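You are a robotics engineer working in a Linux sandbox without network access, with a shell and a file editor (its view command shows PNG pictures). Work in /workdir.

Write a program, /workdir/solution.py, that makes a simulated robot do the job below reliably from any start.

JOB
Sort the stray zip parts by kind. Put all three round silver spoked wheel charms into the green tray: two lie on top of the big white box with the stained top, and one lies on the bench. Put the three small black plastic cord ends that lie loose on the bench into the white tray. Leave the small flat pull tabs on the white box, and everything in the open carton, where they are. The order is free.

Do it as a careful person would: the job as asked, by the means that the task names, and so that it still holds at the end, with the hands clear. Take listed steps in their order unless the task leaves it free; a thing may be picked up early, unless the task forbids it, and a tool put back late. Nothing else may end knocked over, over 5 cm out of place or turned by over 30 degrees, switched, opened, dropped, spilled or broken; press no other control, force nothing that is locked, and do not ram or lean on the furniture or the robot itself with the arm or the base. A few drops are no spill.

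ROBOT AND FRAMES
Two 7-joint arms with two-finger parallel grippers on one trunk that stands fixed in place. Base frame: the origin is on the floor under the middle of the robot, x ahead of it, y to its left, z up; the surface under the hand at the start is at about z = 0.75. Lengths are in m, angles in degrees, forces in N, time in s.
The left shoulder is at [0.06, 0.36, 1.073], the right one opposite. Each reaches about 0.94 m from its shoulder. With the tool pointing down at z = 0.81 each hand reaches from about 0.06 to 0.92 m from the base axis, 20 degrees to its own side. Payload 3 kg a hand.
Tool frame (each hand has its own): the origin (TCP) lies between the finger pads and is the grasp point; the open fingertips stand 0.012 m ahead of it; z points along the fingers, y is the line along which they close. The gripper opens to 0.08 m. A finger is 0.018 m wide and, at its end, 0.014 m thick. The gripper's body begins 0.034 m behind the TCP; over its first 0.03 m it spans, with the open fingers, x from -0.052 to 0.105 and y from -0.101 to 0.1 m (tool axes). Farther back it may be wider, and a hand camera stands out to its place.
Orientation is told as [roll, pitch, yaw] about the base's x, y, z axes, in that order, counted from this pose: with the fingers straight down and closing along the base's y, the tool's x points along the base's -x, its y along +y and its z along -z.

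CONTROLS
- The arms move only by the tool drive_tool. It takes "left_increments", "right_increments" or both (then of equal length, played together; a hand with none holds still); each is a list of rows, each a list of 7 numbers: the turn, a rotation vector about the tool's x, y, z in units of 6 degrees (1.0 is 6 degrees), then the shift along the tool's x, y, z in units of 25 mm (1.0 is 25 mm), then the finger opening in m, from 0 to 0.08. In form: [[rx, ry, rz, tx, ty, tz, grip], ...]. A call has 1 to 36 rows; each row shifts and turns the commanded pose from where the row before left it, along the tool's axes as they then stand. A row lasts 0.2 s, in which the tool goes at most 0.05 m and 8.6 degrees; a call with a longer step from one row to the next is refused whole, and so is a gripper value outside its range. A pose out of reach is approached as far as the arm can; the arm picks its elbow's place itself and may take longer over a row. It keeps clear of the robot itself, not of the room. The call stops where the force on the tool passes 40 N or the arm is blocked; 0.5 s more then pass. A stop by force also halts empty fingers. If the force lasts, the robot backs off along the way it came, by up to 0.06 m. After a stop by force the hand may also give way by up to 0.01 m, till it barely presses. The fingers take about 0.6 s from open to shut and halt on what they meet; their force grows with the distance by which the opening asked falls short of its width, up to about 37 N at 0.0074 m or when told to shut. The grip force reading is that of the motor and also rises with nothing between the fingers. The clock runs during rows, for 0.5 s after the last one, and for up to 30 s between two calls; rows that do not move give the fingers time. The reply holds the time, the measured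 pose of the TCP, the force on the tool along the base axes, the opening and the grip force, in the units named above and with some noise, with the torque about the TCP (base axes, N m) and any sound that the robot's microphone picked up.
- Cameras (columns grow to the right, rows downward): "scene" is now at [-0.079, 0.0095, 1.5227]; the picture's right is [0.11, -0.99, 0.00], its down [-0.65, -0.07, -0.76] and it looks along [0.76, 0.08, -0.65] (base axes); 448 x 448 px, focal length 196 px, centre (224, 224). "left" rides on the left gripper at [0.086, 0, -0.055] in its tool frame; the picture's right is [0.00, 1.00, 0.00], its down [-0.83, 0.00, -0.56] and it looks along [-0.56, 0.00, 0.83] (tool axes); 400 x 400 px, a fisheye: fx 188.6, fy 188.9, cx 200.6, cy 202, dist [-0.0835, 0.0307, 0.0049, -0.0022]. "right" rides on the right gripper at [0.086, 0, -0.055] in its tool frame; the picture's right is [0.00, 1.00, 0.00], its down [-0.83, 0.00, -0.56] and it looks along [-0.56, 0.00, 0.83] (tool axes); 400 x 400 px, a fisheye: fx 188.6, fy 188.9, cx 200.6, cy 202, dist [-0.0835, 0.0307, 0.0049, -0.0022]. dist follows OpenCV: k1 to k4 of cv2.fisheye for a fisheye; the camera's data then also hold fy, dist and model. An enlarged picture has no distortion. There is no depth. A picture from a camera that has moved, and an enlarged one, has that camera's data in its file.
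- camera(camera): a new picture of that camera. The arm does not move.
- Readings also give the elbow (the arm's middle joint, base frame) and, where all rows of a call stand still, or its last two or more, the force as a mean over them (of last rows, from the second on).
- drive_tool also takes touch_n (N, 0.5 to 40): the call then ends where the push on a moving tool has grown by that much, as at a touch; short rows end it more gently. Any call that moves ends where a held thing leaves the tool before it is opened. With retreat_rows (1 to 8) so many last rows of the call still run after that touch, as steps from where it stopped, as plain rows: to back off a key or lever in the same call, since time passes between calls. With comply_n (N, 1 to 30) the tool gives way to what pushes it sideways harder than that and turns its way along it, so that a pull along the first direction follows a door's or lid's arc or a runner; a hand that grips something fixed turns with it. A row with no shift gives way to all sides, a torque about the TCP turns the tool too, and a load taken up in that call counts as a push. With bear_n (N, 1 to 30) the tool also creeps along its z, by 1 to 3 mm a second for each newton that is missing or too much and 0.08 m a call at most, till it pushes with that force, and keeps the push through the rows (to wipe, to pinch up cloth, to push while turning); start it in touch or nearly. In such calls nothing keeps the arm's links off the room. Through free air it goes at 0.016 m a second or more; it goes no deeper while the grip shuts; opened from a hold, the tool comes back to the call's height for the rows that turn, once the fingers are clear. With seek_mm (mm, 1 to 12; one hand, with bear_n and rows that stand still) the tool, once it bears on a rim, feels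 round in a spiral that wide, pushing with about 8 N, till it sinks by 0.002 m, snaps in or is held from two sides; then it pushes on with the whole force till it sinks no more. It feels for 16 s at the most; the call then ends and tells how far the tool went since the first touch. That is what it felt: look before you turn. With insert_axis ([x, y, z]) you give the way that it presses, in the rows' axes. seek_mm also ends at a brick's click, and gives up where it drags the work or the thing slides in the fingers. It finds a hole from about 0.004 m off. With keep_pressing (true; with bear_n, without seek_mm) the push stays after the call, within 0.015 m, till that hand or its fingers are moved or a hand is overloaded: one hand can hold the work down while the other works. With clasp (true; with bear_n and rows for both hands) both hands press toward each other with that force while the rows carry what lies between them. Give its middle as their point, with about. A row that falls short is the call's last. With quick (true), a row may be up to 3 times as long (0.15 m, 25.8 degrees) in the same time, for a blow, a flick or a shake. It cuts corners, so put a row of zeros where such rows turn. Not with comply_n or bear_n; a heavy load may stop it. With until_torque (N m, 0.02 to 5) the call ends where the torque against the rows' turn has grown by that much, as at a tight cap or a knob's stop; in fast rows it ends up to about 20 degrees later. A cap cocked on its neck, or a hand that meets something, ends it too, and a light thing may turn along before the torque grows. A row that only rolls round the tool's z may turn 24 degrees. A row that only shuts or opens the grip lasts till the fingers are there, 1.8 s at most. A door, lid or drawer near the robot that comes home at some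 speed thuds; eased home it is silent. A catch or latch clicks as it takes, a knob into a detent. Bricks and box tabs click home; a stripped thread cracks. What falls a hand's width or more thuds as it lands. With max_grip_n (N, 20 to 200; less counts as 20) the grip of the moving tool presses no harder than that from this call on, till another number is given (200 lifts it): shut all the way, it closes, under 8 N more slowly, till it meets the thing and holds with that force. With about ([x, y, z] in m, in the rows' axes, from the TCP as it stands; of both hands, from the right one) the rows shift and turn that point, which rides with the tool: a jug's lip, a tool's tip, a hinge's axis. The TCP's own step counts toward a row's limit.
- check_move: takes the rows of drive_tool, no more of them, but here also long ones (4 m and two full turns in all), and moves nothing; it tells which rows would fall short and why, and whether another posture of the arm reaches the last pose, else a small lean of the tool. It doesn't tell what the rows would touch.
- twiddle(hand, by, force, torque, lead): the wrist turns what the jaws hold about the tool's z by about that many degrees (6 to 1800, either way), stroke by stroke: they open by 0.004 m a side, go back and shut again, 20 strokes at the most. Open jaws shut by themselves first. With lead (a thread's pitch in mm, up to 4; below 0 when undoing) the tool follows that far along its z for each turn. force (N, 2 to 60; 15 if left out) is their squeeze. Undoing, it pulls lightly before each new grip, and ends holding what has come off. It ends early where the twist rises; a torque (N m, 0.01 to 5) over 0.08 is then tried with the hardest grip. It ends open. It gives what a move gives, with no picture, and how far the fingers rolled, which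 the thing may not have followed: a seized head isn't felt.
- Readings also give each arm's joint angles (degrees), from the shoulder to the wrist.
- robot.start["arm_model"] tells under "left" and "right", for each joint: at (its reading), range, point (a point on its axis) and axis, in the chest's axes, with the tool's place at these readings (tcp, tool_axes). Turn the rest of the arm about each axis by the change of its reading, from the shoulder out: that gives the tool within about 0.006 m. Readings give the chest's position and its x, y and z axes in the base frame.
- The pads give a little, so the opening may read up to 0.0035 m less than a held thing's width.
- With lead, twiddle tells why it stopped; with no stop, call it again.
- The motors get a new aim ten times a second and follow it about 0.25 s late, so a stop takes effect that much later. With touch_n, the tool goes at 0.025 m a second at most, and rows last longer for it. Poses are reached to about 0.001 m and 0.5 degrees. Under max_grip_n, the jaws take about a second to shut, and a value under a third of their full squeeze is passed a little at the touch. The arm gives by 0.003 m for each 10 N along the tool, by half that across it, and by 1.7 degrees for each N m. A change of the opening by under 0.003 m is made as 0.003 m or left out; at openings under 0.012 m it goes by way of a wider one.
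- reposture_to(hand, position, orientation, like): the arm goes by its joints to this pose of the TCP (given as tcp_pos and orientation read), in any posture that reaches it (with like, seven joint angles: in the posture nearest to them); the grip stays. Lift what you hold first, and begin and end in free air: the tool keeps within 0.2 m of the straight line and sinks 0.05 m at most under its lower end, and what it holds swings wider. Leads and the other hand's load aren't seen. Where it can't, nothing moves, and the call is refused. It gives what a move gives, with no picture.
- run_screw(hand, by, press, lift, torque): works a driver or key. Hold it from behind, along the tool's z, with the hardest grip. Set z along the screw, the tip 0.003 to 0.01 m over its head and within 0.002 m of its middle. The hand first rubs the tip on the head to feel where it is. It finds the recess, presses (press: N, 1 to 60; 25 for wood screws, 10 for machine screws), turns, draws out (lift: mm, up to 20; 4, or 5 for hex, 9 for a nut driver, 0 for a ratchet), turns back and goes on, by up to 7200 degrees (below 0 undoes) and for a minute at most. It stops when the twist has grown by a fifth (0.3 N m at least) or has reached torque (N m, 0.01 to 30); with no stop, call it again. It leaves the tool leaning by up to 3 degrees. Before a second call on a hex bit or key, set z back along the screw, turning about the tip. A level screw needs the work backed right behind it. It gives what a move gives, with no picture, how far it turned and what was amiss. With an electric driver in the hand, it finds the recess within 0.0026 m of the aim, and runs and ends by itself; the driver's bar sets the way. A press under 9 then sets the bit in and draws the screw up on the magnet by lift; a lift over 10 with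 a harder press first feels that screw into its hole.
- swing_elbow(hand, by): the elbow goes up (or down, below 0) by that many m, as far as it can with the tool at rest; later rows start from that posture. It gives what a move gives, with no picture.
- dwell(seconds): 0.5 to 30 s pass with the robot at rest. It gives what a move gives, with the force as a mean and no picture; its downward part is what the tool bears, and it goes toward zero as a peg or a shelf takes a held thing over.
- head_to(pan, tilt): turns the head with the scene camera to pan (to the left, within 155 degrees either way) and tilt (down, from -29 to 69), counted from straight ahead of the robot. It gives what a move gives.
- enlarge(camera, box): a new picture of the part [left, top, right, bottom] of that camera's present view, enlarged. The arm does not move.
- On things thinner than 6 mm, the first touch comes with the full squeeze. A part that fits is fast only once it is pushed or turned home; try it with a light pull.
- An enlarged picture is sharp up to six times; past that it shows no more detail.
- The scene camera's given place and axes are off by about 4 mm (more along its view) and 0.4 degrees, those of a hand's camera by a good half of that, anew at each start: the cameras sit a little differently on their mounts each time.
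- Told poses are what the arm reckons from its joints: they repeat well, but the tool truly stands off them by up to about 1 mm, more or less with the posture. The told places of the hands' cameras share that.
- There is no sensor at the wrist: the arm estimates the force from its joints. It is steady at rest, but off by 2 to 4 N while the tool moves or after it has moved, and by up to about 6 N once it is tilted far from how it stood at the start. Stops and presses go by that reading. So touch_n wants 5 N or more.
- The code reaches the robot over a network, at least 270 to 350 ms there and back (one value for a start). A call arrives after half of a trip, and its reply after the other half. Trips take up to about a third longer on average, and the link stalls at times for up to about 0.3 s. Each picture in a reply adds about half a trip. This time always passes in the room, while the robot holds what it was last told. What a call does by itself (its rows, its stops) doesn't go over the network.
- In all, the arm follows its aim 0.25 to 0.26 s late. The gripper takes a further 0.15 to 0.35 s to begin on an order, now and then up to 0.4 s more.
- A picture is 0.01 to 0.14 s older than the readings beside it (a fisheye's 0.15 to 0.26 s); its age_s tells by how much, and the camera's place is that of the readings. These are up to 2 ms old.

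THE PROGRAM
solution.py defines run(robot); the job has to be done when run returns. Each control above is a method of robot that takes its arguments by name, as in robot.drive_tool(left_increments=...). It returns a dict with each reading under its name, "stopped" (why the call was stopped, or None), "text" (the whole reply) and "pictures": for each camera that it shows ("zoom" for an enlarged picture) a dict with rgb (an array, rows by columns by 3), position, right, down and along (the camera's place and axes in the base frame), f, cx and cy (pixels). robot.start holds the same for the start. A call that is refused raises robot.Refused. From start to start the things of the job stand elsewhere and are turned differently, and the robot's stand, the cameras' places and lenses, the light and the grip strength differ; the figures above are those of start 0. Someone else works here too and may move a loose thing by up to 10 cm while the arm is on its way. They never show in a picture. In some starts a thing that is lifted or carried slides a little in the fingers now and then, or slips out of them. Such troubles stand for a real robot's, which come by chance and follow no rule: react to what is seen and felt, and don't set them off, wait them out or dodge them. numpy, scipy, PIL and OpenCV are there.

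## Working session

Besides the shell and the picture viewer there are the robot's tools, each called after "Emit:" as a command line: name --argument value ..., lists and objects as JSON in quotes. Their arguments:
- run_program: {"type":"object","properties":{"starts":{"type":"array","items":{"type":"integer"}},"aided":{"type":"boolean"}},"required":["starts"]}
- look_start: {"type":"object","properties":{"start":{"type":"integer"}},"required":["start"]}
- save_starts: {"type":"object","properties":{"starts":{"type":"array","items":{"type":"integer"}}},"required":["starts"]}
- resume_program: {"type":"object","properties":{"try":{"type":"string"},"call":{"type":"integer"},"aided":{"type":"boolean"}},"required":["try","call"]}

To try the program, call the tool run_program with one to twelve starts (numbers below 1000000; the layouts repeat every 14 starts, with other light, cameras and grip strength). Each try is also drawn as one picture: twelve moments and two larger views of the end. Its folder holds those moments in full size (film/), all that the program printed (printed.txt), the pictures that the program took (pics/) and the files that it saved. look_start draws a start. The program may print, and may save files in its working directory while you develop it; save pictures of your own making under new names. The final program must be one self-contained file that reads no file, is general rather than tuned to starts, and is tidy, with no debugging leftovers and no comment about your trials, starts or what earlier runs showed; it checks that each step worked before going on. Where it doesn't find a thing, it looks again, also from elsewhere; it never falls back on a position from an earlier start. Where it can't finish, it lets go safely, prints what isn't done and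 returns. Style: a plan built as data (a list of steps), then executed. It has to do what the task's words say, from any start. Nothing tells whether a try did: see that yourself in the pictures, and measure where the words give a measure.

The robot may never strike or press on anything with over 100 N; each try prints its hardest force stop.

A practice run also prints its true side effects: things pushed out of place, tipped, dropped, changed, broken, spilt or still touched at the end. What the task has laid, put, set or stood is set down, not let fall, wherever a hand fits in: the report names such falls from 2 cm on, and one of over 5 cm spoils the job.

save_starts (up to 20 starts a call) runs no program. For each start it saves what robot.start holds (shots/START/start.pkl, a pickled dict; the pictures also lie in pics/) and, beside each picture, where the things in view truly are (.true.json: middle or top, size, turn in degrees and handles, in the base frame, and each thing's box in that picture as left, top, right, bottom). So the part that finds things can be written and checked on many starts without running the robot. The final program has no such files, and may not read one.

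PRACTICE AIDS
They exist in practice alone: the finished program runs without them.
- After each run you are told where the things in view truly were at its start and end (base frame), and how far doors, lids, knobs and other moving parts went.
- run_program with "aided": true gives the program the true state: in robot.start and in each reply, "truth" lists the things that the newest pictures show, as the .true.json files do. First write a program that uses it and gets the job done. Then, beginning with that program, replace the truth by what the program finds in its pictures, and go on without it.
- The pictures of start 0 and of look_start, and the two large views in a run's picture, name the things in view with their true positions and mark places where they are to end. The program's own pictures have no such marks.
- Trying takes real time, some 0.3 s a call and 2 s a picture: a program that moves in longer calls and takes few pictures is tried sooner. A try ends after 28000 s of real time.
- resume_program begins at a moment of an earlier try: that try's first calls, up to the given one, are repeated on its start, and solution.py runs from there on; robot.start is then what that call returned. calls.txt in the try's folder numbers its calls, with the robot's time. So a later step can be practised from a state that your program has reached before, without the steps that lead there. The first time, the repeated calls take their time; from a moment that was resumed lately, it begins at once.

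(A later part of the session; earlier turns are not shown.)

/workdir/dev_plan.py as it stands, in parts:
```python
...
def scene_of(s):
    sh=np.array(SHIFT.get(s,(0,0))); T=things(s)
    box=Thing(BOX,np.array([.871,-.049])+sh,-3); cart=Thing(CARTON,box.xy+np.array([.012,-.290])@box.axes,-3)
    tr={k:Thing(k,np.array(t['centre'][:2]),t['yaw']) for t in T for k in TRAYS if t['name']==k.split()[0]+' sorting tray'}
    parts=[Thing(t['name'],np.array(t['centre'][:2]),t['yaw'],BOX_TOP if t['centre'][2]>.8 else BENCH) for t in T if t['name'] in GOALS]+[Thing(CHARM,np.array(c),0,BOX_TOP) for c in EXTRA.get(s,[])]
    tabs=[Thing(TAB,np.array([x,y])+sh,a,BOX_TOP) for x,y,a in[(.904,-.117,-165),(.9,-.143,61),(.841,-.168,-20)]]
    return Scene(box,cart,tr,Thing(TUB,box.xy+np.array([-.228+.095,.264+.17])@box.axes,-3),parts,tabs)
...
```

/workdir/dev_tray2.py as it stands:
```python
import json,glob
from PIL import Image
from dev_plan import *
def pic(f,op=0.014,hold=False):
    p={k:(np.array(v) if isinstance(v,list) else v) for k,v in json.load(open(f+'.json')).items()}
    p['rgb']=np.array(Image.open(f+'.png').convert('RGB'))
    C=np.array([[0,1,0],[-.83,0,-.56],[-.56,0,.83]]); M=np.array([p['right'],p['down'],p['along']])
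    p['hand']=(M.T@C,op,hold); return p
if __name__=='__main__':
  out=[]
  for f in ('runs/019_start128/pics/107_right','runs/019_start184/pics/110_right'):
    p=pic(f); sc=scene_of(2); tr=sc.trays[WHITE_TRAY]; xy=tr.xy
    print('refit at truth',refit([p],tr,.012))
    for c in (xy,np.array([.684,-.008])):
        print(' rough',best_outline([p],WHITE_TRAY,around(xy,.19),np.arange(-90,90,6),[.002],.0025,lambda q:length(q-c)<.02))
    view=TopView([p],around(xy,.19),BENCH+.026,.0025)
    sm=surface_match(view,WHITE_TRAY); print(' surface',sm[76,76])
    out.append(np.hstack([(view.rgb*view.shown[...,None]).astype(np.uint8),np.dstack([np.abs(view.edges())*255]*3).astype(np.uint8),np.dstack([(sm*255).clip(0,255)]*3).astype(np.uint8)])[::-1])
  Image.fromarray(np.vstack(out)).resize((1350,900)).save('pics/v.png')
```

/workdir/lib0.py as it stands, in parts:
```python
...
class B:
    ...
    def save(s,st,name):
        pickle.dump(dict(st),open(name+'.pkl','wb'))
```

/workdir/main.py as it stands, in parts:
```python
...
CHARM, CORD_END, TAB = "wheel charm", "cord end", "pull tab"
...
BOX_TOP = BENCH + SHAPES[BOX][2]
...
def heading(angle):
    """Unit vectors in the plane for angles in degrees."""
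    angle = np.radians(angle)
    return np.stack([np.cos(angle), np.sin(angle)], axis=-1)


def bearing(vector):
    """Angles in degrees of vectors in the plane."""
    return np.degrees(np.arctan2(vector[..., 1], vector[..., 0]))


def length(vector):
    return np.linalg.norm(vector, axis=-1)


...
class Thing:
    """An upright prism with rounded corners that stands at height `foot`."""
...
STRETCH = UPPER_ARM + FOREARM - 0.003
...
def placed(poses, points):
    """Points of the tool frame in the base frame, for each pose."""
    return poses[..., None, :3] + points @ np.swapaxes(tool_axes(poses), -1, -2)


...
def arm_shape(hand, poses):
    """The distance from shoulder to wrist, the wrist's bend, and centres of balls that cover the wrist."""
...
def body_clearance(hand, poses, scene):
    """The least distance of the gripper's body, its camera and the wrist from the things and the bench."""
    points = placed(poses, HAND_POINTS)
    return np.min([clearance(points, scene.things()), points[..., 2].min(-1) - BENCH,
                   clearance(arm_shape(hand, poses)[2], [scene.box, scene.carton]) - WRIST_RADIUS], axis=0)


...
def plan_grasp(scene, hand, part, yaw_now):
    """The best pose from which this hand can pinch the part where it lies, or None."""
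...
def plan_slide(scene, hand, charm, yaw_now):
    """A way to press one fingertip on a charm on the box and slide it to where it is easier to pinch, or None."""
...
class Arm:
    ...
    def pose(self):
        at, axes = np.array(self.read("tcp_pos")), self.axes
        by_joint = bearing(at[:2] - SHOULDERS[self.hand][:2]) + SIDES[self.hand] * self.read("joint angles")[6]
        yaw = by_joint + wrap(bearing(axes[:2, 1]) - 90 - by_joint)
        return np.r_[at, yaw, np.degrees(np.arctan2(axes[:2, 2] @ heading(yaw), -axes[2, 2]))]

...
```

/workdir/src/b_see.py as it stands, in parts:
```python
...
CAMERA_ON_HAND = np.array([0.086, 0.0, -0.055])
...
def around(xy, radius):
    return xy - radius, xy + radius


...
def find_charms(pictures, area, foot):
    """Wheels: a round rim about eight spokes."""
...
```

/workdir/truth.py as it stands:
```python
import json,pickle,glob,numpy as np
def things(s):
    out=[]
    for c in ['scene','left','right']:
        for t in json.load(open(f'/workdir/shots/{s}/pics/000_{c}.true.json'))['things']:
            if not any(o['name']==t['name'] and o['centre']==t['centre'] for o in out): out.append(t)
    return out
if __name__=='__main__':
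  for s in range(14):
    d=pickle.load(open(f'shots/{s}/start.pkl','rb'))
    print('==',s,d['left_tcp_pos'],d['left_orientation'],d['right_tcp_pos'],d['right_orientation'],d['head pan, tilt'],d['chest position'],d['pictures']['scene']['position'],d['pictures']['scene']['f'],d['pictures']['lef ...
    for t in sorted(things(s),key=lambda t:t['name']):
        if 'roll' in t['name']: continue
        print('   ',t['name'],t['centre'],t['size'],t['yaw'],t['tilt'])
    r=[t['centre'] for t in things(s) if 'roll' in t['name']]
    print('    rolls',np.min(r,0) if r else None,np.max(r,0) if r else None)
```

Emit:
run_program --starts '[212,124,125,126,127,129,130,131,132,133,134,137]'

```text
start 212: the program ran to its end; ended at 370 s after 135 calls; force stops 0; side effects: none; picture: runs/020_start212/film.png
truly, at the start (base frame, m): wheel charm middle [0.77, -0.122, 0.842], turned -176.0 degrees; green sorting tray middle [0.567, 0.138, 0.763], turned 5.0 degrees; wheel charm middle [0.921, -0.072, 0.842], turned 68.0 degrees; wheel charm middle [0.573, 0.044, 0.752], turned 17.0 degrees; cord end middle [0.619, 0.004, 0.755], turned 175.0 degrees; white sorting tray middle [0.607, -0.143, 0.763], turned -173.0 degrees; cord end middle [0.552, -0.034, 0.755], turned 13.0 degrees; cord end middle [0.65, -0.064, 0.755], turned 170.0 degrees; roll of small bags middle [0.726, 0.246, 0.773], turned 4.0 degrees; roll of small bags middle [0.725, 0.263, 0.773], turned 4.0 degrees; roll of small bags middle [0.722, 0.237, 0.761], turned 4.0 degrees; roll of small bags middle [0.723, 0.297, 0.773], turned 4.0 degrees; roll of small bags middle [0.72, 0.254, 0.761], turned 4.0 degrees; roll of small bags middle [0.722, 0.272, 0.761], turned 4.0 degrees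; roll of small bags middle [0.723, 0.289, 0.761], turned 4.0 degrees; roll of small bags middle [0.72, 0.332, 0.773], turned 4.0 degrees
truly, at the end (base frame, m): wheel charm middle [0.6, 0.138, 0.756], turned -104.0 degrees; green sorting tray middle [0.567, 0.138, 0.763], turned 5.0 degrees; wheel charm middle [0.571, 0.138, 0.758], turned 32.0 degrees; wheel charm middle [0.535, 0.137, 0.756], turned 66.0 degrees; cord end middle [0.638, -0.142, 0.759], turned 172.0 degrees; white sorting tray middle [0.608, -0.143, 0.763], turned -173.0 degrees; cord end middle [0.575, -0.145, 0.759], turned -8.0 degrees; cord end middle [0.608, -0.129, 0.759], turned 97.0 degrees
truly, parts that move: tape reel turns from 0 (shut) to 360 (open) degrees: -0 at the start, -0 to -0 on the way, -0 at the end
pick_up: wheel charm, left hand
put_in_tray: wheel charm, left hand
pick_up: wheel charm, right hand
put_in_tray: wheel charm, right hand
pick_up: wheel charm, right hand
put_in_tray: wheel charm, right hand
pick_up: cord end, left hand
put_in_tray: cord end, left hand
pick_up: cord end, right hand
put_in_tray: cord end, right hand
pick_up: cord end, right hand
put_in_tray: cord end, right hand
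done: the charms are in the green tray and the cord ends in the white tray

start 124: the program ran to its end; ended at 325 s after 131 calls; force stops 0; side effects: none; picture: runs/020_start124/film.png
truly, at the start (base frame, m): wheel charm middle [0.865, 0.029, 0.842], turned 60.0 degrees; green sorting tray middle [0.598, 0.164, 0.763], turned -169.0 degrees; wheel charm middle [0.902, -0.163, 0.842], turned 170.0 degrees; wheel charm middle [0.596, -0.076, 0.752], turned 15.0 degrees; white sorting tray middle [0.559, -0.299, 0.763], turned 11.0 degrees; cord end middle [0.57, 0.077, 0.755], turned -110.0 degrees; roll of small bags middle [0.776, 0.196, 0.773], turned 4.0 degrees; roll of small bags middle [0.775, 0.213, 0.773], turned 4.0 degrees; roll of small bags middle [0.772, 0.187, 0.761], turned 4.0 degrees; roll of small bags middle [0.77, 0.204, 0.761], turned 4.0 degrees; roll of small bags middle [0.773, 0.247, 0.773], turned 4.0 degrees; roll of small bags middle [0.772, 0.222, 0.761], turned 4.0 degrees; roll of small bags middle [0.773, 0.239, 0.761], turned 4.0 degrees; roll of small bags middle [0.77, 0.282, 0.773], turned 4.0 degrees; roll of small bags middle [0.77, 0.256, 0.761], turned 4.0 degrees; roll of small bags middle [0.766, 0.273, 0.761], turned 4.0 degrees
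truly, at the end (base frame, m): wheel charm middle [0.631, 0.169, 0.756], turned 81.0 degrees; green sorting tray middle [0.598, 0.164, 0.763], turned -169.0 degrees; wheel charm middle [0.6, 0.165, 0.758], turned -179.0 degrees; wheel charm middle [0.567, 0.16, 0.756], turned 27.0 degrees; cord end middle [0.588, -0.293, 0.759], turned -4.0 degrees; white sorting tray middle [0.559, -0.299, 0.763], turned 11.0 degrees; cord end middle [0.565, -0.319, 0.759], turned -79.0 degrees; cord end middle [0.53, -0.307, 0.759], turned -154.0 degrees
pick_up: wheel charm, right hand
put_in_tray: wheel charm, right hand
pick_up: wheel charm, left hand
put_in_tray: wheel charm, left hand
pick_up: wheel charm, right hand
put_in_tray: wheel charm, right hand
pick_up: cord end, right hand
put_in_tray: cord end, right hand
pick_up: cord end, right hand
put_in_tray: cord end, right hand
pick_up: cord end, right hand
put_in_tray: cord end, right hand
done: the charms are in the green tray and the cord ends in the white tray

start 125: the program ran to its end; ended at 360 s after 133 calls; force stops 0; side effects: none; picture: runs/020_start125/film.png
truly, at the start (base frame, m): wheel charm middle [0.858, 0.011, 0.842], turned -144.0 degrees; green sorting tray middle [0.52, 0.147, 0.763], turned -179.0 degrees; wheel charm middle [0.772, -0.001, 0.842], turned -98.0 degrees; wheel charm middle [0.512, 0.055, 0.752], turned 52.0 degrees; cord end middle [0.621, 0.08, 0.755], turned 54.0 degrees; white sorting tray middle [0.616, -0.121, 0.763], turned -12.0 degrees; cord end middle [0.608, 0.193, 0.755], turned -59.0 degrees; cord end middle [0.57, 0.268, 0.755], turned 108.0 degrees; roll of small bags middle [0.723, 0.297, 0.773], turned 4.0 degrees; roll of small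 bags middle [0.72, 0.332, 0.773], turned 4.0 degrees; roll of small bags middle [0.725, 0.263, 0.773], turned 4.0 degrees; roll of small bags middle [0.726, 0.246, 0.773], turned 4.0 degrees; roll of small bags middle [0.716, 0.323, 0.761], turned 4.0 degrees; roll of small bags middle [0.72, 0.306, 0.761], turned 4.0 degrees; roll of small bags middle [0.714, 0.34, 0.761], turned 4.0 degrees; roll of small bags middle [0.723, 0.289, 0.761], turned 4.0 degrees
truly, at the end (base frame, m): wheel charm middle [0.517, 0.171, 0.756], turned -56.0 degrees; green sorting tray middle [0.52, 0.146, 0.763], turned -179.0 degrees; wheel charm middle [0.489, 0.143, 0.756], turned -105.0 degrees; wheel charm middle [0.551, 0.145, 0.756], turned -9.0 degrees; cord end middle [0.617, -0.112, 0.759], turned -12.0 degrees; white sorting tray middle [0.616, -0.121, 0.763], turned -12.0 degrees; cord end middle [0.644, -0.13, 0.759], turned -108.0 degrees; cord end middle [0.585, -0.117, 0.759], turned 77.0 degrees
pick_up: wheel charm, left hand
put_in_tray: wheel charm, left hand
pick_up: wheel charm, right hand
put_in_tray: wheel charm, right hand
pick_up: wheel charm, left hand
put_in_tray: wheel charm, left hand
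pick_up: cord end, left hand
put_in_tray: cord end, left hand
pick_up: cord end, left hand
put_in_tray: cord end, left hand
pick_up: cord end, left hand
put_in_tray: cord end, left hand
done: the charms are in the green tray and the cord ends in the white tray

start 126: the program ran to its end; ended at 324 s after 130 calls; force stops 0; side effects: none; picture: runs/020_start126/film.png
truly, at the start (base frame, m): wheel charm middle [0.835, -0.05, 0.842], turned -122.0 degrees; green sorting tray middle [0.495, 0.142, 0.763], turned -135.0 degrees; wheel charm middle [0.899, 0.001, 0.842], turned 89.0 degrees; wheel charm middle [0.52, 0.259, 0.752], turned 36.0 degrees; cord end middle [0.602, 0.198, 0.755], turned -153.0 degrees; white sorting tray middle [0.515, -0.223, 0.763], turned 151.0 degrees; cord end middle [0.609, -0.048, 0.755], turned 15.0 degrees; cord end middle [0.631, -0.005, 0.755], turned 156.0 degrees; roll of small bags middle [0.723, 0.297, 0.773], turned 4.0 degrees; roll of small bags middle [0.725, 0.263, 0.773], turned 4.0 degrees; roll of small bags middle [0.72, 0.332, 0.773], turned 4.0 degrees; roll of small bags middle [0.726, 0.246, 0.773], turned 4.0 degrees; roll of small bags middle [0.716, 0.323, 0.761], turned 4.0 degrees; roll of small bags middle [0.72, 0.254, 0.761], turned 4.0 degrees; roll of small bags middle [0.722, 0.272, 0.761], turned 4.0 degrees; roll of small bags middle [0.72, 0.306, 0.761], turned 4.0 degrees
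truly, at the end (base frame, m): wheel charm middle [0.472, 0.117, 0.756], turned -94.0 degrees; green sorting tray middle [0.495, 0.142, 0.763], turned -135.0 degrees; wheel charm middle [0.503, 0.136, 0.756], turned 72.0 degrees; wheel charm middle [0.52, 0.165, 0.756], turned -50.0 degrees; cord end middle [0.545, -0.24, 0.759], turned 166.0 degrees; white sorting tray middle [0.515, -0.224, 0.763], turned 151.0 degrees; cord end middle [0.488, -0.209, 0.759], turned -14.0 degrees; cord end middle [0.516, -0.224, 0.759], turned 152.0 degrees
pick_up: wheel charm, right hand
put_in_tray: wheel charm, right hand
pick_up: wheel charm, right hand
put_in_tray: wheel charm, right hand
pick_up: wheel charm, right hand
put_in_tray: wheel charm, right hand
pick_up: cord end, left hand
put_in_tray: cord end, left hand
pick_up: cord end, left hand
put_in_tray: cord end, left hand
pick_up: cord end, left hand
put_in_tray: cord end, left hand
done: the charms are in the green tray and the cord ends in the white tray

start 127: the program ran to its end; ended at 346 s after 135 calls; force stops 0; side effects: none; picture: runs/020_start127/film.png
truly, at the start (base frame, m): green sorting tray middle [0.503, 0.21, 0.763], turned 4.0 degrees; wheel charm middle [0.892, -0.026, 0.842], turned 28.0 degrees; wheel charm middle [0.607, 0.255, 0.752], turned 89.0 degrees; cord end middle [0.64, -0.082, 0.755], turned -141.0 degrees; white sorting tray middle [0.56, -0.22, 0.763], turned -44.0 degrees; cord end middle [0.532, 0.03, 0.755], turned -69.0 degrees; cord end middle [0.61, 0.107, 0.755], turned -138.0 degrees; roll of small bags middle [0.72, 0.332, 0.773], turned 4.0 degrees; roll of small bags middle [0.723, 0.298, 0.773], turned 4.0 degrees; roll of small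 bags middle [0.714, 0.34, 0.761], turned 4.0 degrees; roll of small bags middle [0.716, 0.357, 0.761], turned 4.0 degrees; roll of small bags middle [0.716, 0.323, 0.761], turned 4.0 degrees; roll of small bags middle [0.717, 0.374, 0.761], turned 4.0 degrees; roll of small bags middle [0.72, 0.306, 0.761], turned 4.0 degrees; roll of small bags middle [0.725, 0.264, 0.773], turned 4.0 degrees; roll of small bags middle [0.723, 0.289, 0.761], turned 4.0 degrees
truly, at the end (base frame, m): wheel charm middle [0.506, 0.194, 0.758], turned -121.0 degrees; green sorting tray middle [0.503, 0.21, 0.763], turned 4.0 degrees; wheel charm middle [0.531, 0.214, 0.756], turned 13.0 degrees; wheel charm middle [0.472, 0.209, 0.756], turned 92.0 degrees; cord end middle [0.55, -0.233, 0.759], turned -135.0 degrees; white sorting tray middle [0.56, -0.22, 0.763], turned -45.0 degrees; cord end middle [0.54, -0.199, 0.759], turned -60.0 degrees; cord end middle [0.583, -0.242, 0.759], turned -59.0 degrees
pick_up: wheel charm, left hand
put_in_tray: wheel charm, left hand
pick_up: wheel charm, right hand
put_in_tray: wheel charm, right hand
pick_up: wheel charm, left hand
put_in_tray: wheel charm, left hand
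pick_up: cord end, left hand
put_in_tray: cord end, left hand
pick_up: cord end, left hand
put_in_tray: cord end, left hand
pick_up: cord end, right hand
put_in_tray: cord end, right hand
done: the charms are in the green tray and the cord ends in the white tray

start 129: the program ran to its end; ended at 407 s after 147 calls; force stops 0; side effects: none; picture: runs/020_start129/film.png
truly, at the start (base frame, m): wheel charm middle [0.771, -0.137, 0.842], turned -62.0 degrees; green sorting tray middle [0.496, 0.304, 0.763], turned 132.0 degrees; wheel charm middle [0.848, -0.13, 0.842], turned -98.0 degrees; wheel charm middle [0.628, 0.176, 0.752], turned 153.0 degrees; cord end middle [0.613, -0.116, 0.755], turned 15.0 degrees; white sorting tray middle [0.501, -0.092, 0.763], turned -91.0 degrees; cord end middle [0.516, 0.095, 0.755], turned 125.0 degrees; roll of small bags middle [0.723, 0.297, 0.773], turned 4.0 degrees; roll of small bags middle [0.725, 0.263, 0.773], turned 4.0 degrees; roll of small bags middle [0.726, 0.246, 0.773], turned 4.0 degrees; roll of small bags middle [0.72, 0.332, 0.773], turned 4.0 degrees; roll of small bags middle [0.72, 0.254, 0.761], turned 4.0 degrees; roll of small bags middle [0.722, 0.272, 0.761], turned 4.0 degrees; roll of small bags middle [0.716, 0.323, 0.761], turned 4.0 degrees; roll of small bags middle [0.72, 0.306, 0.761], turned 4.0 degrees; roll of small bags middle [0.723, 0.289, 0.761], turned 4.0 degrees
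truly, at the end (base frame, m): wheel charm middle [0.476, 0.335, 0.756], turned 124.0 degrees; green sorting tray middle [0.496, 0.304, 0.763], turned 132.0 degrees; wheel charm middle [0.521, 0.305, 0.756], turned -29.0 degrees; wheel charm middle [0.499, 0.276, 0.756], turned -7.0 degrees; cord end middle [0.504, -0.061, 0.759], turned 74.0 degrees; white sorting tray middle [0.502, -0.092, 0.763], turned -91.0 degrees; cord end middle [0.503, -0.122, 0.759], turned 104.0 degrees; cord end middle [0.485, -0.094, 0.759], turned -1.0 degrees
pick_up: wheel charm, left hand
put_in_tray: wheel charm, left hand
the left arm was stopped in row 12 (left hand): the held thing left the tool; the commanded pose is now the measured one
the wheel charm slipped out of the left hand
pick_up: wheel charm, right hand
put_in_tray: wheel charm, right hand
pick_up: wheel charm, left hand
sliding the wheel charm closer
put_in_tray: wheel charm, left hand
pick_up: cord end, left hand
put_in_tray: cord end, left hand
pick_up: cord end, right hand
put_in_tray: cord end, right hand
pick_up: cord end, right hand
put_in_tray: cord end, right hand
done: the charms are in the green tray and the cord ends in the white tray

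start 130: the program ran to its end; ended at 379 s after 142 calls; force stops 0; side effects: none; picture: runs/020_start130/film.png
truly, at the start (base frame, m): wheel charm middle [0.867, 0.007, 0.842], turned 94.0 degrees; green sorting tray middle [0.556, 0.211, 0.763], turned -72.0 degrees; wheel charm middle [0.905, -0.127, 0.842], turned 180.0 degrees; wheel charm middle [0.703, -0.082, 0.752], turned -95.0 degrees; cord end middle [0.59, 0.077, 0.755], turned -98.0 degrees; white sorting tray middle [0.626, -0.145, 0.763], turned 90.0 degrees; cord end middle [0.611, 0.003, 0.755], turned -114.0 degrees; cord end middle [0.627, 0.042, 0.755], turned -156.0 degrees; roll of small bags middle [0.776, 0.246, 0.773], turned 4.0 degrees; roll of small bags middle [0.775, 0.263, 0.773], turned 4.0 degrees; roll of small bags middle [0.772, 0.237, 0.761], turned 4.0 degrees; roll of small bags middle [0.773, 0.297, 0.773], turned 4.0 degrees; roll of small bags middle [0.77, 0.254, 0.761], turned 4.0 degrees; roll of small bags middle [0.772, 0.272, 0.761], turned 4.0 degrees; roll of small bags middle [0.773, 0.289, 0.761], turned 4.0 degrees; roll of small bags middle [0.77, 0.332, 0.773], turned 4.0 degrees
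truly, at the end (base frame, m): wheel charm middle [0.547, 0.238, 0.756], turned -147.0 degrees; green sorting tray middle [0.556, 0.212, 0.763], turned -72.0 degrees; wheel charm middle [0.539, 0.206, 0.756], turned 174.0 degrees; wheel charm middle [0.566, 0.183, 0.756], turned -177.0 degrees; cord end middle [0.627, -0.174, 0.759], turned -104.0 degrees; white sorting tray middle [0.626, -0.145, 0.763], turned 90.0 degrees; cord end middle [0.627, -0.113, 0.759], turned -104.0 degrees; cord end middle [0.645, -0.145, 0.759], turned -179.0 degrees
pick_up: wheel charm, left hand
put_in_tray: wheel charm, left hand
pick_up: wheel charm, left hand
put_in_tray: wheel charm, left hand
pick_up: wheel charm, right hand
sliding the wheel charm closer
put_in_tray: wheel charm, right hand
pick_up: cord end, right hand
put_in_tray: cord end, right hand
pick_up: cord end, right hand
put_in_tray: cord end, right hand
pick_up: cord end, right hand
put_in_tray: cord end, right hand
done: the charms are in the green tray and the cord ends in the white tray

start 131: the program ran to its end; ended at 354 s after 135 calls; force stops 0; side effects: none; picture: runs/020_start131/film.png
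truly, at the start (base frame, m): wheel charm middle [0.783, 0.033, 0.842], turned -6.0 degrees; green sorting tray middle [0.565, 0.218, 0.763], turned -103.0 degrees; wheel charm middle [0.779, -0.045, 0.842], turned -122.0 degrees; wheel charm middle [0.651, -0.075, 0.752], turned 137.0 degrees; cord end middle [0.574, 0.082, 0.755], turned 75.0 degrees; white sorting tray middle [0.606, -0.22, 0.763], turned -125.0 degrees; cord end middle [0.641, -0.042, 0.755], turned -26.0 degrees; cord end middle [0.623, 0.009, 0.755], turned 80.0 degrees; roll of small bags middle [0.723, 0.297, 0.773], turned 4.0 degrees; roll of small bags middle [0.725, 0.263, 0.773], turned 4.0 degrees; roll of small bags middle [0.72, 0.332, 0.773], turned 4.0 degrees; roll of small bags middle [0.726, 0.246, 0.773], turned 4.0 degrees; roll of small bags middle [0.716, 0.323, 0.761], turned 4.0 degrees; roll of small bags middle [0.72, 0.306, 0.761], turned 4.0 degrees; roll of small bags middle [0.722, 0.272, 0.761], turned 4.0 degrees; roll of small bags middle [0.72, 0.254, 0.761], turned 4.0 degrees
truly, at the end (base frame, m): wheel charm middle [0.547, 0.224, 0.758], turned -12.0 degrees; green sorting tray middle [0.565, 0.218, 0.763], turned -103.0 degrees; wheel charm middle [0.571, 0.233, 0.756], turned -89.0 degrees; wheel charm middle [0.56, 0.186, 0.756], turned 77.0 degrees; cord end middle [0.588, -0.243, 0.759], turned 40.0 degrees; white sorting tray middle [0.606, -0.22, 0.763], turned -125.0 degrees; cord end middle [0.629, -0.217, 0.759], turned -20.0 degrees; cord end middle [0.619, -0.189, 0.759], turned 26.0 degrees
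pick_up: wheel charm, left hand
put_in_tray: wheel charm, left hand
pick_up: wheel charm, right hand
put_in_tray: wheel charm, right hand
pick_up: wheel charm, left hand
put_in_tray: wheel charm, left hand
pick_up: cord end, right hand
put_in_tray: cord end, right hand
pick_up: cord end, right hand
put_in_tray: cord end, right hand
pick_up: cord end, right hand
put_in_tray: cord end, right hand
done: the charms are in the green tray and the cord ends in the white tray

start 132: the program ran to its end; ended at 609 s after 220 calls; force stops 0; side effects: none; picture: runs/020_start132/film.png
truly, at the start (base frame, m): wheel charm middle [0.946, -0.148, 0.842], turned -29.0 degrees; green sorting tray middle [0.508, 0.201, 0.763], turned 161.0 degrees; wheel charm middle [0.779, -0.104, 0.842], turned 85.0 degrees; wheel charm middle [0.632, 0.088, 0.752], turned 139.0 degrees; cord end middle [0.533, 0.103, 0.755], turned -104.0 degrees; white sorting tray middle [0.578, -0.23, 0.763], turned 42.0 degrees; cord end middle [0.559, 0.068, 0.755], turned -107.0 degrees; cord end middle [0.52, -0.013, 0.755], turned -123.0 degrees; long zip puller middle [0.804, -0.352, 0.768], turned 25.0 degrees; roll of small bags middle [0.726, 0.246, 0.773], turned 4.0 degrees; roll of small bags middle [0.725, 0.263, 0.773], turned 4.0 degrees; open parts carton middle [0.877, -0.333, 0.822], turned -90.0 degrees; roll of small bags middle [0.722, 0.237, 0.761], turned 4.0 degrees; roll of small bags middle [0.723, 0.297, 0.773], turned 4.0 degrees; roll of small bags middle [0.72, 0.254, 0.761], turned 4.0 degrees; roll of small bags middle [0.722, 0.272, 0.761], turned 4.0 degrees
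truly, at the end (base frame, m): wheel charm middle [0.5, 0.184, 0.756], turned -35.0 degrees; green sorting tray middle [0.508, 0.201, 0.763], turned 161.0 degrees; wheel charm middle [0.54, 0.19, 0.756], turned 127.0 degrees; wheel charm middle [0.482, 0.213, 0.756], turned 126.0 degrees; cord end middle [0.601, -0.21, 0.759], turned -152.0 degrees; white sorting tray middle [0.578, -0.23, 0.763], turned 42.0 degrees; cord end middle [0.565, -0.216, 0.759], turned -62.0 degrees; cord end middle [0.552, -0.248, 0.759], turned 57.0 degrees
truly, parts that move: tape reel turns from 0 (shut) to 360 (open) degrees: -0 at the start, -0 to -0 on the way, -0 at the end
pick_up: wheel charm, left hand
put_in_tray: wheel charm, left hand
pick_up: wheel charm, right hand
put_in_tray: wheel charm, right hand
pick_up: wheel charm, right hand
sliding the wheel charm closer
sliding the wheel charm closer
the jaws did not close on the wheel charm
pick_up: wheel charm, right hand
sliding the wheel charm closer
sliding the wheel charm closer
the jaws did not close on the wheel charm
pick_up: wheel charm, right hand
sliding the wheel charm closer
put_in_tray: wheel charm, right hand
pick_up: cord end, right hand
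put_in_tray: cord end, right hand
pick_up: cord end, right hand
put_in_tray: cord end, right hand
pick_up: cord end, right hand
put_in_tray: cord end, right hand
done: the charms are in the green tray and the cord ends in the white tray

start 133: the program ran to its end; ended at 342 s after 133 calls; force stops 0; side effects: none; picture: runs/020_start133/film.png
truly, at the start (base frame, m): wheel charm middle [0.886, -0.013, 0.842], turned -60.0 degrees; green sorting tray middle [0.533, 0.27, 0.763], turned -98.0 degrees; wheel charm middle [0.778, 0.059, 0.842], turned -78.0 degrees; wheel charm middle [0.62, -0.087, 0.752], turned 45.0 degrees; cord end middle [0.612, -0.237, 0.755], turned -45.0 degrees; white sorting tray middle [0.516, -0.043, 0.763], turned 74.0 degrees; cord end middle [0.654, -0.001, 0.755], turned 123.0 degrees; cord end middle [0.6, 0.124, 0.755], turned 26.0 degrees; roll of small bags middle [0.725, 0.263, 0.773], turned 4.0 degrees; roll of small bags middle [0.726, 0.246, 0.773], turned 4.0 degrees; roll of small bags middle [0.723, 0.297, 0.773], turned 4.0 degrees; roll of small bags middle [0.72, 0.254, 0.761], turned 4.0 degrees; roll of small bags middle [0.72, 0.332, 0.773], turned 4.0 degrees; roll of small bags middle [0.722, 0.272, 0.761], turned 4.0 degrees; roll of small bags middle [0.722, 0.237, 0.761], turned 4.0 degrees; roll of small bags middle [0.723, 0.289, 0.761], turned 4.0 degrees
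truly, at the end (base frame, m): wheel charm middle [0.515, 0.271, 0.756], turned -79.0 degrees; green sorting tray middle [0.533, 0.27, 0.763], turned -98.0 degrees; wheel charm middle [0.536, 0.298, 0.756], turned -177.0 degrees; wheel charm middle [0.528, 0.24, 0.756], turned -25.0 degrees; cord end middle [0.507, -0.07, 0.759], turned 59.0 degrees; white sorting tray middle [0.516, -0.043, 0.763], turned 74.0 degrees; cord end middle [0.535, -0.048, 0.759], turned 164.0 degrees; cord end middle [0.522, -0.013, 0.759], turned -91.0 degrees
pick_up: wheel charm, right hand
put_in_tray: wheel charm, right hand
pick_up: wheel charm, left hand
put_in_tray: wheel charm, left hand
pick_up: wheel charm, right hand
put_in_tray: wheel charm, right hand
pick_up: cord end, right hand
put_in_tray: cord end, right hand
pick_up: cord end, right hand
put_in_tray: cord end, right hand
pick_up: cord end, left hand
put_in_tray: cord end, left hand
done: the charms are in the green tray and the cord ends in the white tray

start 134: the program ran to its end; ended at 345 s after 130 calls; force stops 0; side effects: none; picture: runs/020_start134/film.png
truly, at the start (base frame, m): wheel charm middle [0.911, 0.058, 0.842], turned -12.0 degrees; green sorting tray middle [0.511, 0.187, 0.763], turned 108.0 degrees; wheel charm middle [0.836, -0.06, 0.842], turned -38.0 degrees; wheel charm middle [0.641, -0.008, 0.752], turned -35.0 degrees; cord end middle [0.606, 0.106, 0.755], turned -41.0 degrees; white sorting tray middle [0.497, -0.174, 0.763], turned -49.0 degrees; cord end middle [0.649, -0.055, 0.755], turned 99.0 degrees; cord end middle [0.558, -0.016, 0.755], turned -156.0 degrees; roll of small bags middle [0.725, 0.263, 0.773], turned 4.0 degrees; roll of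 small bags middle [0.723, 0.297, 0.773], turned 4.0 degrees; roll of small bags middle [0.726, 0.246, 0.773], turned 4.0 degrees; roll of small bags middle [0.72, 0.332, 0.773], turned 4.0 degrees; roll of small bags middle [0.72, 0.254, 0.761], turned 4.0 degrees; roll of small bags middle [0.722, 0.272, 0.761], turned 4.0 degrees; roll of small bags middle [0.722, 0.237, 0.761], turned 4.0 degrees; roll of small bags middle [0.723, 0.289, 0.761], turned 4.0 degrees
truly, at the end (base frame, m): wheel charm middle [0.496, 0.183, 0.756], turned 18.0 degrees; green sorting tray middle [0.512, 0.187, 0.763], turned 108.0 degrees; wheel charm middle [0.522, 0.157, 0.756], turned -118.0 degrees; wheel charm middle [0.502, 0.216, 0.756], turned -73.0 degrees; cord end middle [0.478, -0.151, 0.759], turned -49.0 degrees; white sorting tray middle [0.497, -0.174, 0.763], turned -48.0 degrees; cord end middle [0.513, -0.162, 0.759], turned 131.0 degrees; cord end middle [0.517, -0.197, 0.759], turned 146.0 degrees
pick_up: wheel charm, left hand
put_in_tray: wheel charm, left hand
pick_up: wheel charm, right hand
put_in_tray: wheel charm, right hand
pick_up: wheel charm, left hand
put_in_tray: wheel charm, left hand
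pick_up: cord end, right hand
put_in_tray: cord end, right hand
pick_up: cord end, right hand
put_in_tray: cord end, right hand
pick_up: cord end, right hand
put_in_tray: cord end, right hand
done: the charms are in the green tray and the cord ends in the white tray

start 137: the program ran to its end; ended at 363 s after 139 calls; force stops 0; side effects: none; picture: runs/020_start137/film.png
truly, at the start (base frame, m): wheel charm middle [0.882, 0.028, 0.842], turned -98.0 degrees; green sorting tray middle [0.558, 0.243, 0.763], turned 75.0 degrees; wheel charm middle [0.882, -0.118, 0.842], turned 158.0 degrees; wheel charm middle [0.621, 0.09, 0.752], turned -136.0 degrees; cord end middle [0.547, 0.064, 0.755], turned 23.0 degrees; white sorting tray middle [0.513, -0.039, 0.763], turned 87.0 degrees; cord end middle [0.642, -0.004, 0.755], turned -62.0 degrees; cord end middle [0.59, -0.12, 0.755], turned -20.0 degrees; roll of small bags middle [0.72, 0.282, 0.773], turned 4.0 degrees; roll of small bags middle [0.723, 0.248, 0.773], turned 4.0 degrees; roll of small bags middle [0.714, 0.29, 0.761], turned 4.0 degrees; roll of small bags middle [0.716, 0.307, 0.761], turned 4.0 degrees; roll of small bags middle [0.717, 0.324, 0.761], turned 4.0 degrees; roll of small bags middle [0.716, 0.273, 0.761], turned 4.0 degrees; clear box lid middle [0.73, 0.421, 0.787], turned to 184.0 degrees (shut 0.0, open 184.0); roll of small bags middle [0.725, 0.214, 0.773], turned 4.0 degrees
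truly, at the end (base frame, m): wheel charm middle [0.568, 0.277, 0.756], turned 141.0 degrees; green sorting tray middle [0.558, 0.242, 0.763], turned 75.0 degrees; wheel charm middle [0.549, 0.213, 0.758], turned 175.0 degrees; wheel charm middle [0.557, 0.234, 0.756], turned -108.0 degrees; cord end middle [0.511, -0.07, 0.759], turned -77.0 degrees; white sorting tray middle [0.513, -0.039, 0.763], turned 87.0 degrees; cord end middle [0.497, -0.038, 0.759], turned -18.0 degrees; cord end middle [0.518, -0.013, 0.759], turned -79.0 degrees
truly, parts that move: clear box lid turns from 0 (shut) to 184 (open) degrees: 184 at the start, 184 to 184 on the way, 184 at the end
pick_up: wheel charm, left hand
put_in_tray: wheel charm, left hand
pick_up: wheel charm, left hand
put_in_tray: wheel charm, left hand
pick_up: wheel charm, right hand
put_in_tray: wheel charm, right hand
pick_up: cord end, right hand
put_in_tray: cord end, right hand
pick_up: cord end, left hand
put_in_tray: cord end, left hand
pick_up: cord end, left hand
put_in_tray: cord end, left hand
done: the charms are in the green tray and the cord ends in the white tray
```

```bash
cd /workdir && ls runs/020_start132/pics | grep png | tr '\n' ' '; cat > dev_132.py <<'E'
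import glob,sys
from dev_tray2 import *
from PIL import ImageDraw
sc=scene_of(6); ims=[]
for f in sorted(glob.glob(sys.argv[1]+'/pics/*_right.png')):
    n=int(f.split('/')[-1][:3]); p=pic(f[:-4],.08)
    spot=(p['position']+p['along']*(BOX_TOP-p['position'][2])/p['along'][2])[:2]
    if n<60 or spot[0]<.8: continue
    ax=p['hand'][0]; tcp=p['position']-ax@CAMERA_ON_HAND; del p['hand']
    cs=find_charms([p],around(np.array([.9,-.12]),.1),BOX_TOP)
    yaw=bearing(ax[:2,1])-90; tilt=np.degrees(np.arctan2(ax[:2,2]@heading(yaw),-ax[2,2]))
    print(n,'tcp',tcp.round(3),'yaw %.0f tilt %.0f'%(yaw,tilt),[(c.xy.round(4).tolist(),round(c.score,2)) for c in cs])
    a=Image.fromarray(p['rgb']).crop((60,40,340,320)).resize((330,330),Image.LANCZOS); ImageDraw.Draw(a).text((3,3),str(n),fill=(255,0,0)); ims.append(a)
im=Image.new('RGB',(5*330,330*((len(ims)+4)//5)))
for i,a in enumerate(ims): im.paste(a,(i%5*330,i//5*330))
im.save('pics/v.png')
E
python dev_132.py runs/020_start132
```

```text
000_left.png 000_right.png 000_scene.png 005_scene.png 006_zoom.png 007_zoom.png 008_zoom.png 009_zoom.png 010_zoom.png 013_right.png 018_left.png 027_left.png 038_left.png 044_right.png 053_right.png 064_right.png 067_right.png 076_right.png 080_right.png 089_right.png 101_scene.png 102_zoom.png 103_zoom.png 104_zoom.png 105_zoom.png 106_zoom.png 109_right.png 112_right.png 121_right.png 123_right.png 132_right.png 135_right.png 146_scene.png 147_zoom.png 148_zoom.png 149_zoom.png 150_zoom.png 151_zoom.png 154_right.png 156_right.png 166_right.png 169_right.png 177_right.png 189_right.png 193_right.png 200_right.png 209_right.png 211_right.png 213_right.png 221_right.png 231_right.png 233_right.png 241_right.png 249_right.png 253_scene.png 254_zoom.png 255_zoom.png 256_zoom.png 257_zoom.png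 258_zoom.png 67 tcp [ 0.878 -0.091  0.908] yaw -178 tilt -49 [([0.9414, -0.1447], 0.62)]
76 tcp [ 0.879 -0.081  0.903] yaw -161 tilt -36 [([0.9429, -0.1389], 0.63)]
80 tcp [ 0.885 -0.09   0.903] yaw -172 tilt -42 [([0.9439, -0.1403], 0.6)]
89 tcp [ 0.88  -0.079  0.9  ] yaw -174 tilt -40 [([0.9191, -0.0807], 0.59)]
112 tcp [ 0.867 -0.052  0.907] yaw -150 tilt -35 [([0.935, -0.0747], 0.6)]
121 tcp [ 0.85  -0.069  0.911] yaw -154 tilt -18 [([0.9345, -0.0745], 0.62)]
123 tcp [ 0.868 -0.053  0.908] yaw -150 tilt -35 [([0.9356, -0.0736], 0.61)]
132 tcp [ 0.852 -0.077  0.911] yaw -148 tilt -18 [([0.926, -0.0739], 0.59)]
135 tcp [ 0.88  -0.074  0.896] yaw -180 tilt -46 [([0.9272, -0.0724], 0.63)]
156 tcp [ 0.87  -0.051  0.906] yaw -150 tilt -37 [([0.9399, -0.072], 0.61)]
166 tcp [ 0.846 -0.056  0.912] yaw -165 tilt -18 [([0.8919, -0.0604], 0.6)]
169 tcp [ 0.866 -0.067  0.907] yaw -166 tilt -28 [([0.8927, -0.0599], 0.61)]
```

View /workdir/pics/v.png

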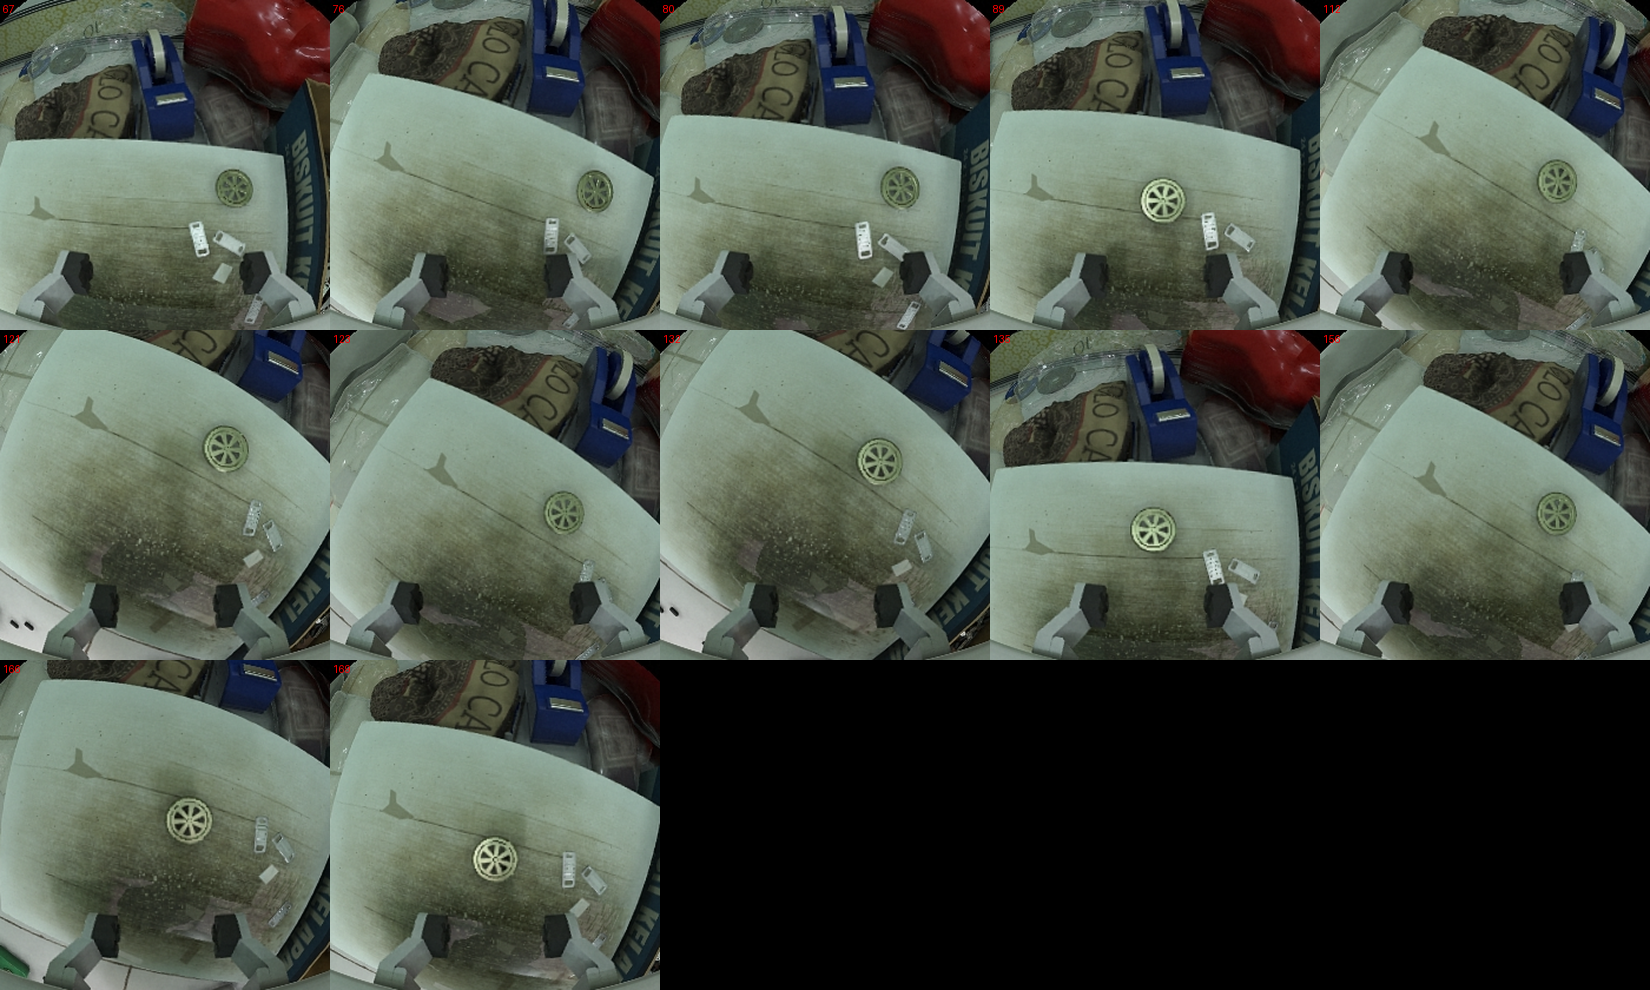

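```bash
cd /workdir && cat > dev_132b.py <<'E'
import main
from dev_plan import *
orig=main.pinches
for xy in ((.9191,-.0807),(.9272,-.0724),(.8927,-.06),(.91,-.07),(.9,-.07),(.911,.058),(.907,.081),(.921,-.072),(.899,.001),(.902,-.163),(.892,-.089)):
    sc=scene_of(6); p=Thing(CHARM,np.array(xy),0,BOX_TOP); sc.parts=[p]; hand='left' if xy[1]>0 else 'right'; out=[]
    for keep in ((0,1),(2,)):
        main.pinches=lambda part,yaws:[orig(part,yaws)[i] for i in keep]
        m=plan_grasp(sc,hand,p,-170); out.append(m and (m.pose[3:].round().tolist(),round(m.cost,1)))
    main.pinches=orig
    s=plan_slide(sc,hand,p,-170)
    print(xy,'centred',out[0],'off-centre',out[1],'slide',s and (s.pose[3:].round().tolist(),s.shift.round(3).tolist(),round(s.cost,1)))
E
python dev_132b.py; grep -c "sliding" runs/01[3-9]_*/printed.txt runs/02*/printed.txt | grep -v ":0" | tr '\n' ' '
```

```text
(0.9191, -0.0807) centred ([198.0, -38.0], 8.6) off-centre ([204.0, -34.0], 23.9) slide ([210.0, -31.0], [-0.049, 0.009], 17.3)
(0.9272, -0.0724) centred None off-centre ([192.0, -40.0], 23.7) slide ([210.0, -35.0], [-0.06, 0.005], 16.8)
(0.8927, -0.06) centred ([194.0, -28.0], 5.3) off-centre ([188.0, -26.0], 20.0) slide ([137.0, -24.0], [-0.03, 0.005], 20.1)
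(0.91, -0.07) centred ([205.0, -34.0], 6.4) off-centre ([211.0, -32.0], 21.4) slide ([211.0, -28.0], [-0.04, -0.003], 18.6)
(0.9, -0.07) centred ([211.0, -30.0], 7.2) off-centre ([163.0, -36.0], 21.4) slide ([211.0, -24.0], [-0.03, -0.003], 19.8)
(0.911, 0.058) centred ([-188.0, -38.0], 4.8) off-centre ([-194.0, -34.0], 19.4) slide ([-170.0, -27.0], [-0.043, 0.025], 15.8)
(0.907, 0.081) centred ([-186.0, -32.0], 4.1) off-centre ([-198.0, -28.0], 18.6) slide ([-162.0, -22.0], [-0.04, 0.0], 17.2)
(0.921, -0.072) centred ([192.0, -40.0], 8.6) off-centre ([198.0, -36.0], 22.1) slide ([207.0, -33.0], [-0.05, 0.0], 17.6)
(0.899, 0.001) centred ([-197.0, -44.0], 5.6) off-centre ([-191.0, -40.0], 20.1) slide ([-170.0, -32.0], [-0.039, 0.046], 14.7)
(0.902, -0.163) centred None off-centre None slide None
(0.892, -0.089) centred ([150.0, -40.0], 8.1) off-centre ([156.0, -34.0], 21.3) slide ([207.0, -21.0], [-0.023, 0.019], 19.3)
runs/015_start73/printed.txt:1 runs/015_start74/printed.txt:1 runs/015_start76/printed.txt:1 runs/016_start88/printed.txt:1 runs/017_start101/printed.txt:1 runs/017_start102/printed.txt:1 runs/017_start104/printed.txt:1 runs/018_start115/printed.txt:1 runs/018_start116/printed.txt:1 runs/018_start118/printed.txt:1 runs/020_start129/printed.txt:1 runs/020_start130/printed.txt:1 runs/020_start132/printed.txt:5 
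```

```bash
cd /workdir && cat > dev_132c.py <<'E'
from dev_plan import *
for xy in ((.9414,-.1447),(.9439,-.1403),(.946,-.148),(.95,-.15),(.935,-.0747),(.9356,-.0736),(.9399,-.072)):
    sc=scene_of(6); p=Thing(CHARM,np.array(xy),0,BOX_TOP); sc.parts=[p]
    s=plan_slide(sc,'right',p,-170)
    if not s: print(xy,None); continue
    tips=placed(s.pose,np.array([[.009,y,.012] for y in (-.047,.047)]+[[-.009,y,.012] for y in (-.047,.047)])); tips=tips[tips[:,2]<tips[:,2].min()+.001]
    t=tips[length(tips[:,:2]-p.xy).argmin()]
    print(xy,s.pose[3:].round(),'press at',(t[:2]-p.xy).round(4),'shift',s.shift.round(3),'stretch',arm_shape('right',s.pose)[0].round(4),STRETCH,'body',body_clearance('right',s.pose,sc).round(3))
E
python dev_132c.py
cat > dev_err.py <<'E'
import glob,pickle
from dev_tray2 import *
from multiprocessing import Pool
cv2.setNumThreads(1)
def one(d):
    s=int(d.split('start')[1]); sc=scene_of(s%14); res=[]; done=set()
    for f in sorted(glob.glob(d+'/pics/*_left.png')+glob.glob(d+'/pics/*_right.png')):
        if '/000_' in f: continue
        p=pic(f[:-4],.05); ax=p['hand'][0]; tcp=p['position']-ax@CAMERA_ON_HAND
        for i,t in enumerate(sc.parts):
            if i in done or length(np.r_[t.xy,t.foot]-tcp)>.11: continue
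            fs=(find_charms if t.kind==CHARM else find_cord_ends)([p],around(t.xy,.05),t.foot); fs=[u for u in fs if length(u.xy-t.xy)<.012]
            if fs:
                done.add(i); yaw=bearing(ax[:2,1])-90; tilt=np.degrees(np.arctan2(ax[:2,2]@heading(yaw),-ax[2,2]))
                e=fs[0].xy-t.xy; res.append((s,f,t,tilt,e@heading(yaw),e@heading(yaw+90)))
    return res
if __name__=='__main__':
    with Pool() as P: R=sum(P.map(one,sorted(glob.glob('runs/01[789]_*')+glob.glob('runs/02*_*'))),[])
    pickle.dump(R,open('/tmp/err.pkl','wb')); A=np.array([r[3:] for r in R]); print(len(A))
    for lo,hi in ((-60,-25),(-25,-5),(-5,50)):
        B=A[(A[:,0]>=lo)&(A[:,0]<hi)][:,1:]*1000; print(lo,hi,len(B),'mean',B.mean(0).round(1),'sd',B.std(0).round(1),'max',np.abs(B).max(0).round(1))
E
OMP_NUM_THREADS=1 OPENBLAS_NUM_THREADS=1 python dev_err.py
```

```text
(0.9414, -0.1447) [176. -51.] press at [-0.01    0.0084] shift [-0.007  0.019] stretch 0.7161 0.7164 body 0.016
(0.9439, -0.1403) [185. -45.] press at [-0.01    0.0084] shift [-0.024  0.066] stretch 0.7152 0.7164 body 0.014
(0.946, -0.148) [181. -49.] press at [-0.01    0.0084] shift [-0.027  0.075] stretch 0.7146 0.7164 body 0.009
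(0.95, -0.15) [184. -48.] press at [-0.01    0.0084] shift [-0.027  0.075] stretch 0.7157 0.7164 body 0.005
(0.935, -0.0747) [210. -35.] press at [-0.0128 -0.0023] shift [-0.069  0.012] stretch 0.7161 0.7164 body 0.026
(0.9356, -0.0736) [210. -36.] press at [-0.0122 -0.0044] shift [-0.069  0.012] stretch 0.7149 0.7164 body 0.022
(0.9399, -0.072) [141. -51.] press at [-0.0122 -0.0044] shift [-0.077  0.021] stretch 0.7162 0.7164 body 0.02
243
-60 -25 37 mean [-0.6 -0.1] sd [1.3 2.3] max [3.8 7.9]
-25 -5 16 mean [ 0.5 -0.3] sd [2.4 1.7] max [4.8 4. ]
-5 50 190 mean [-0.5 -0.1] sd [2.  1.7] max [5.3 4.6]
```

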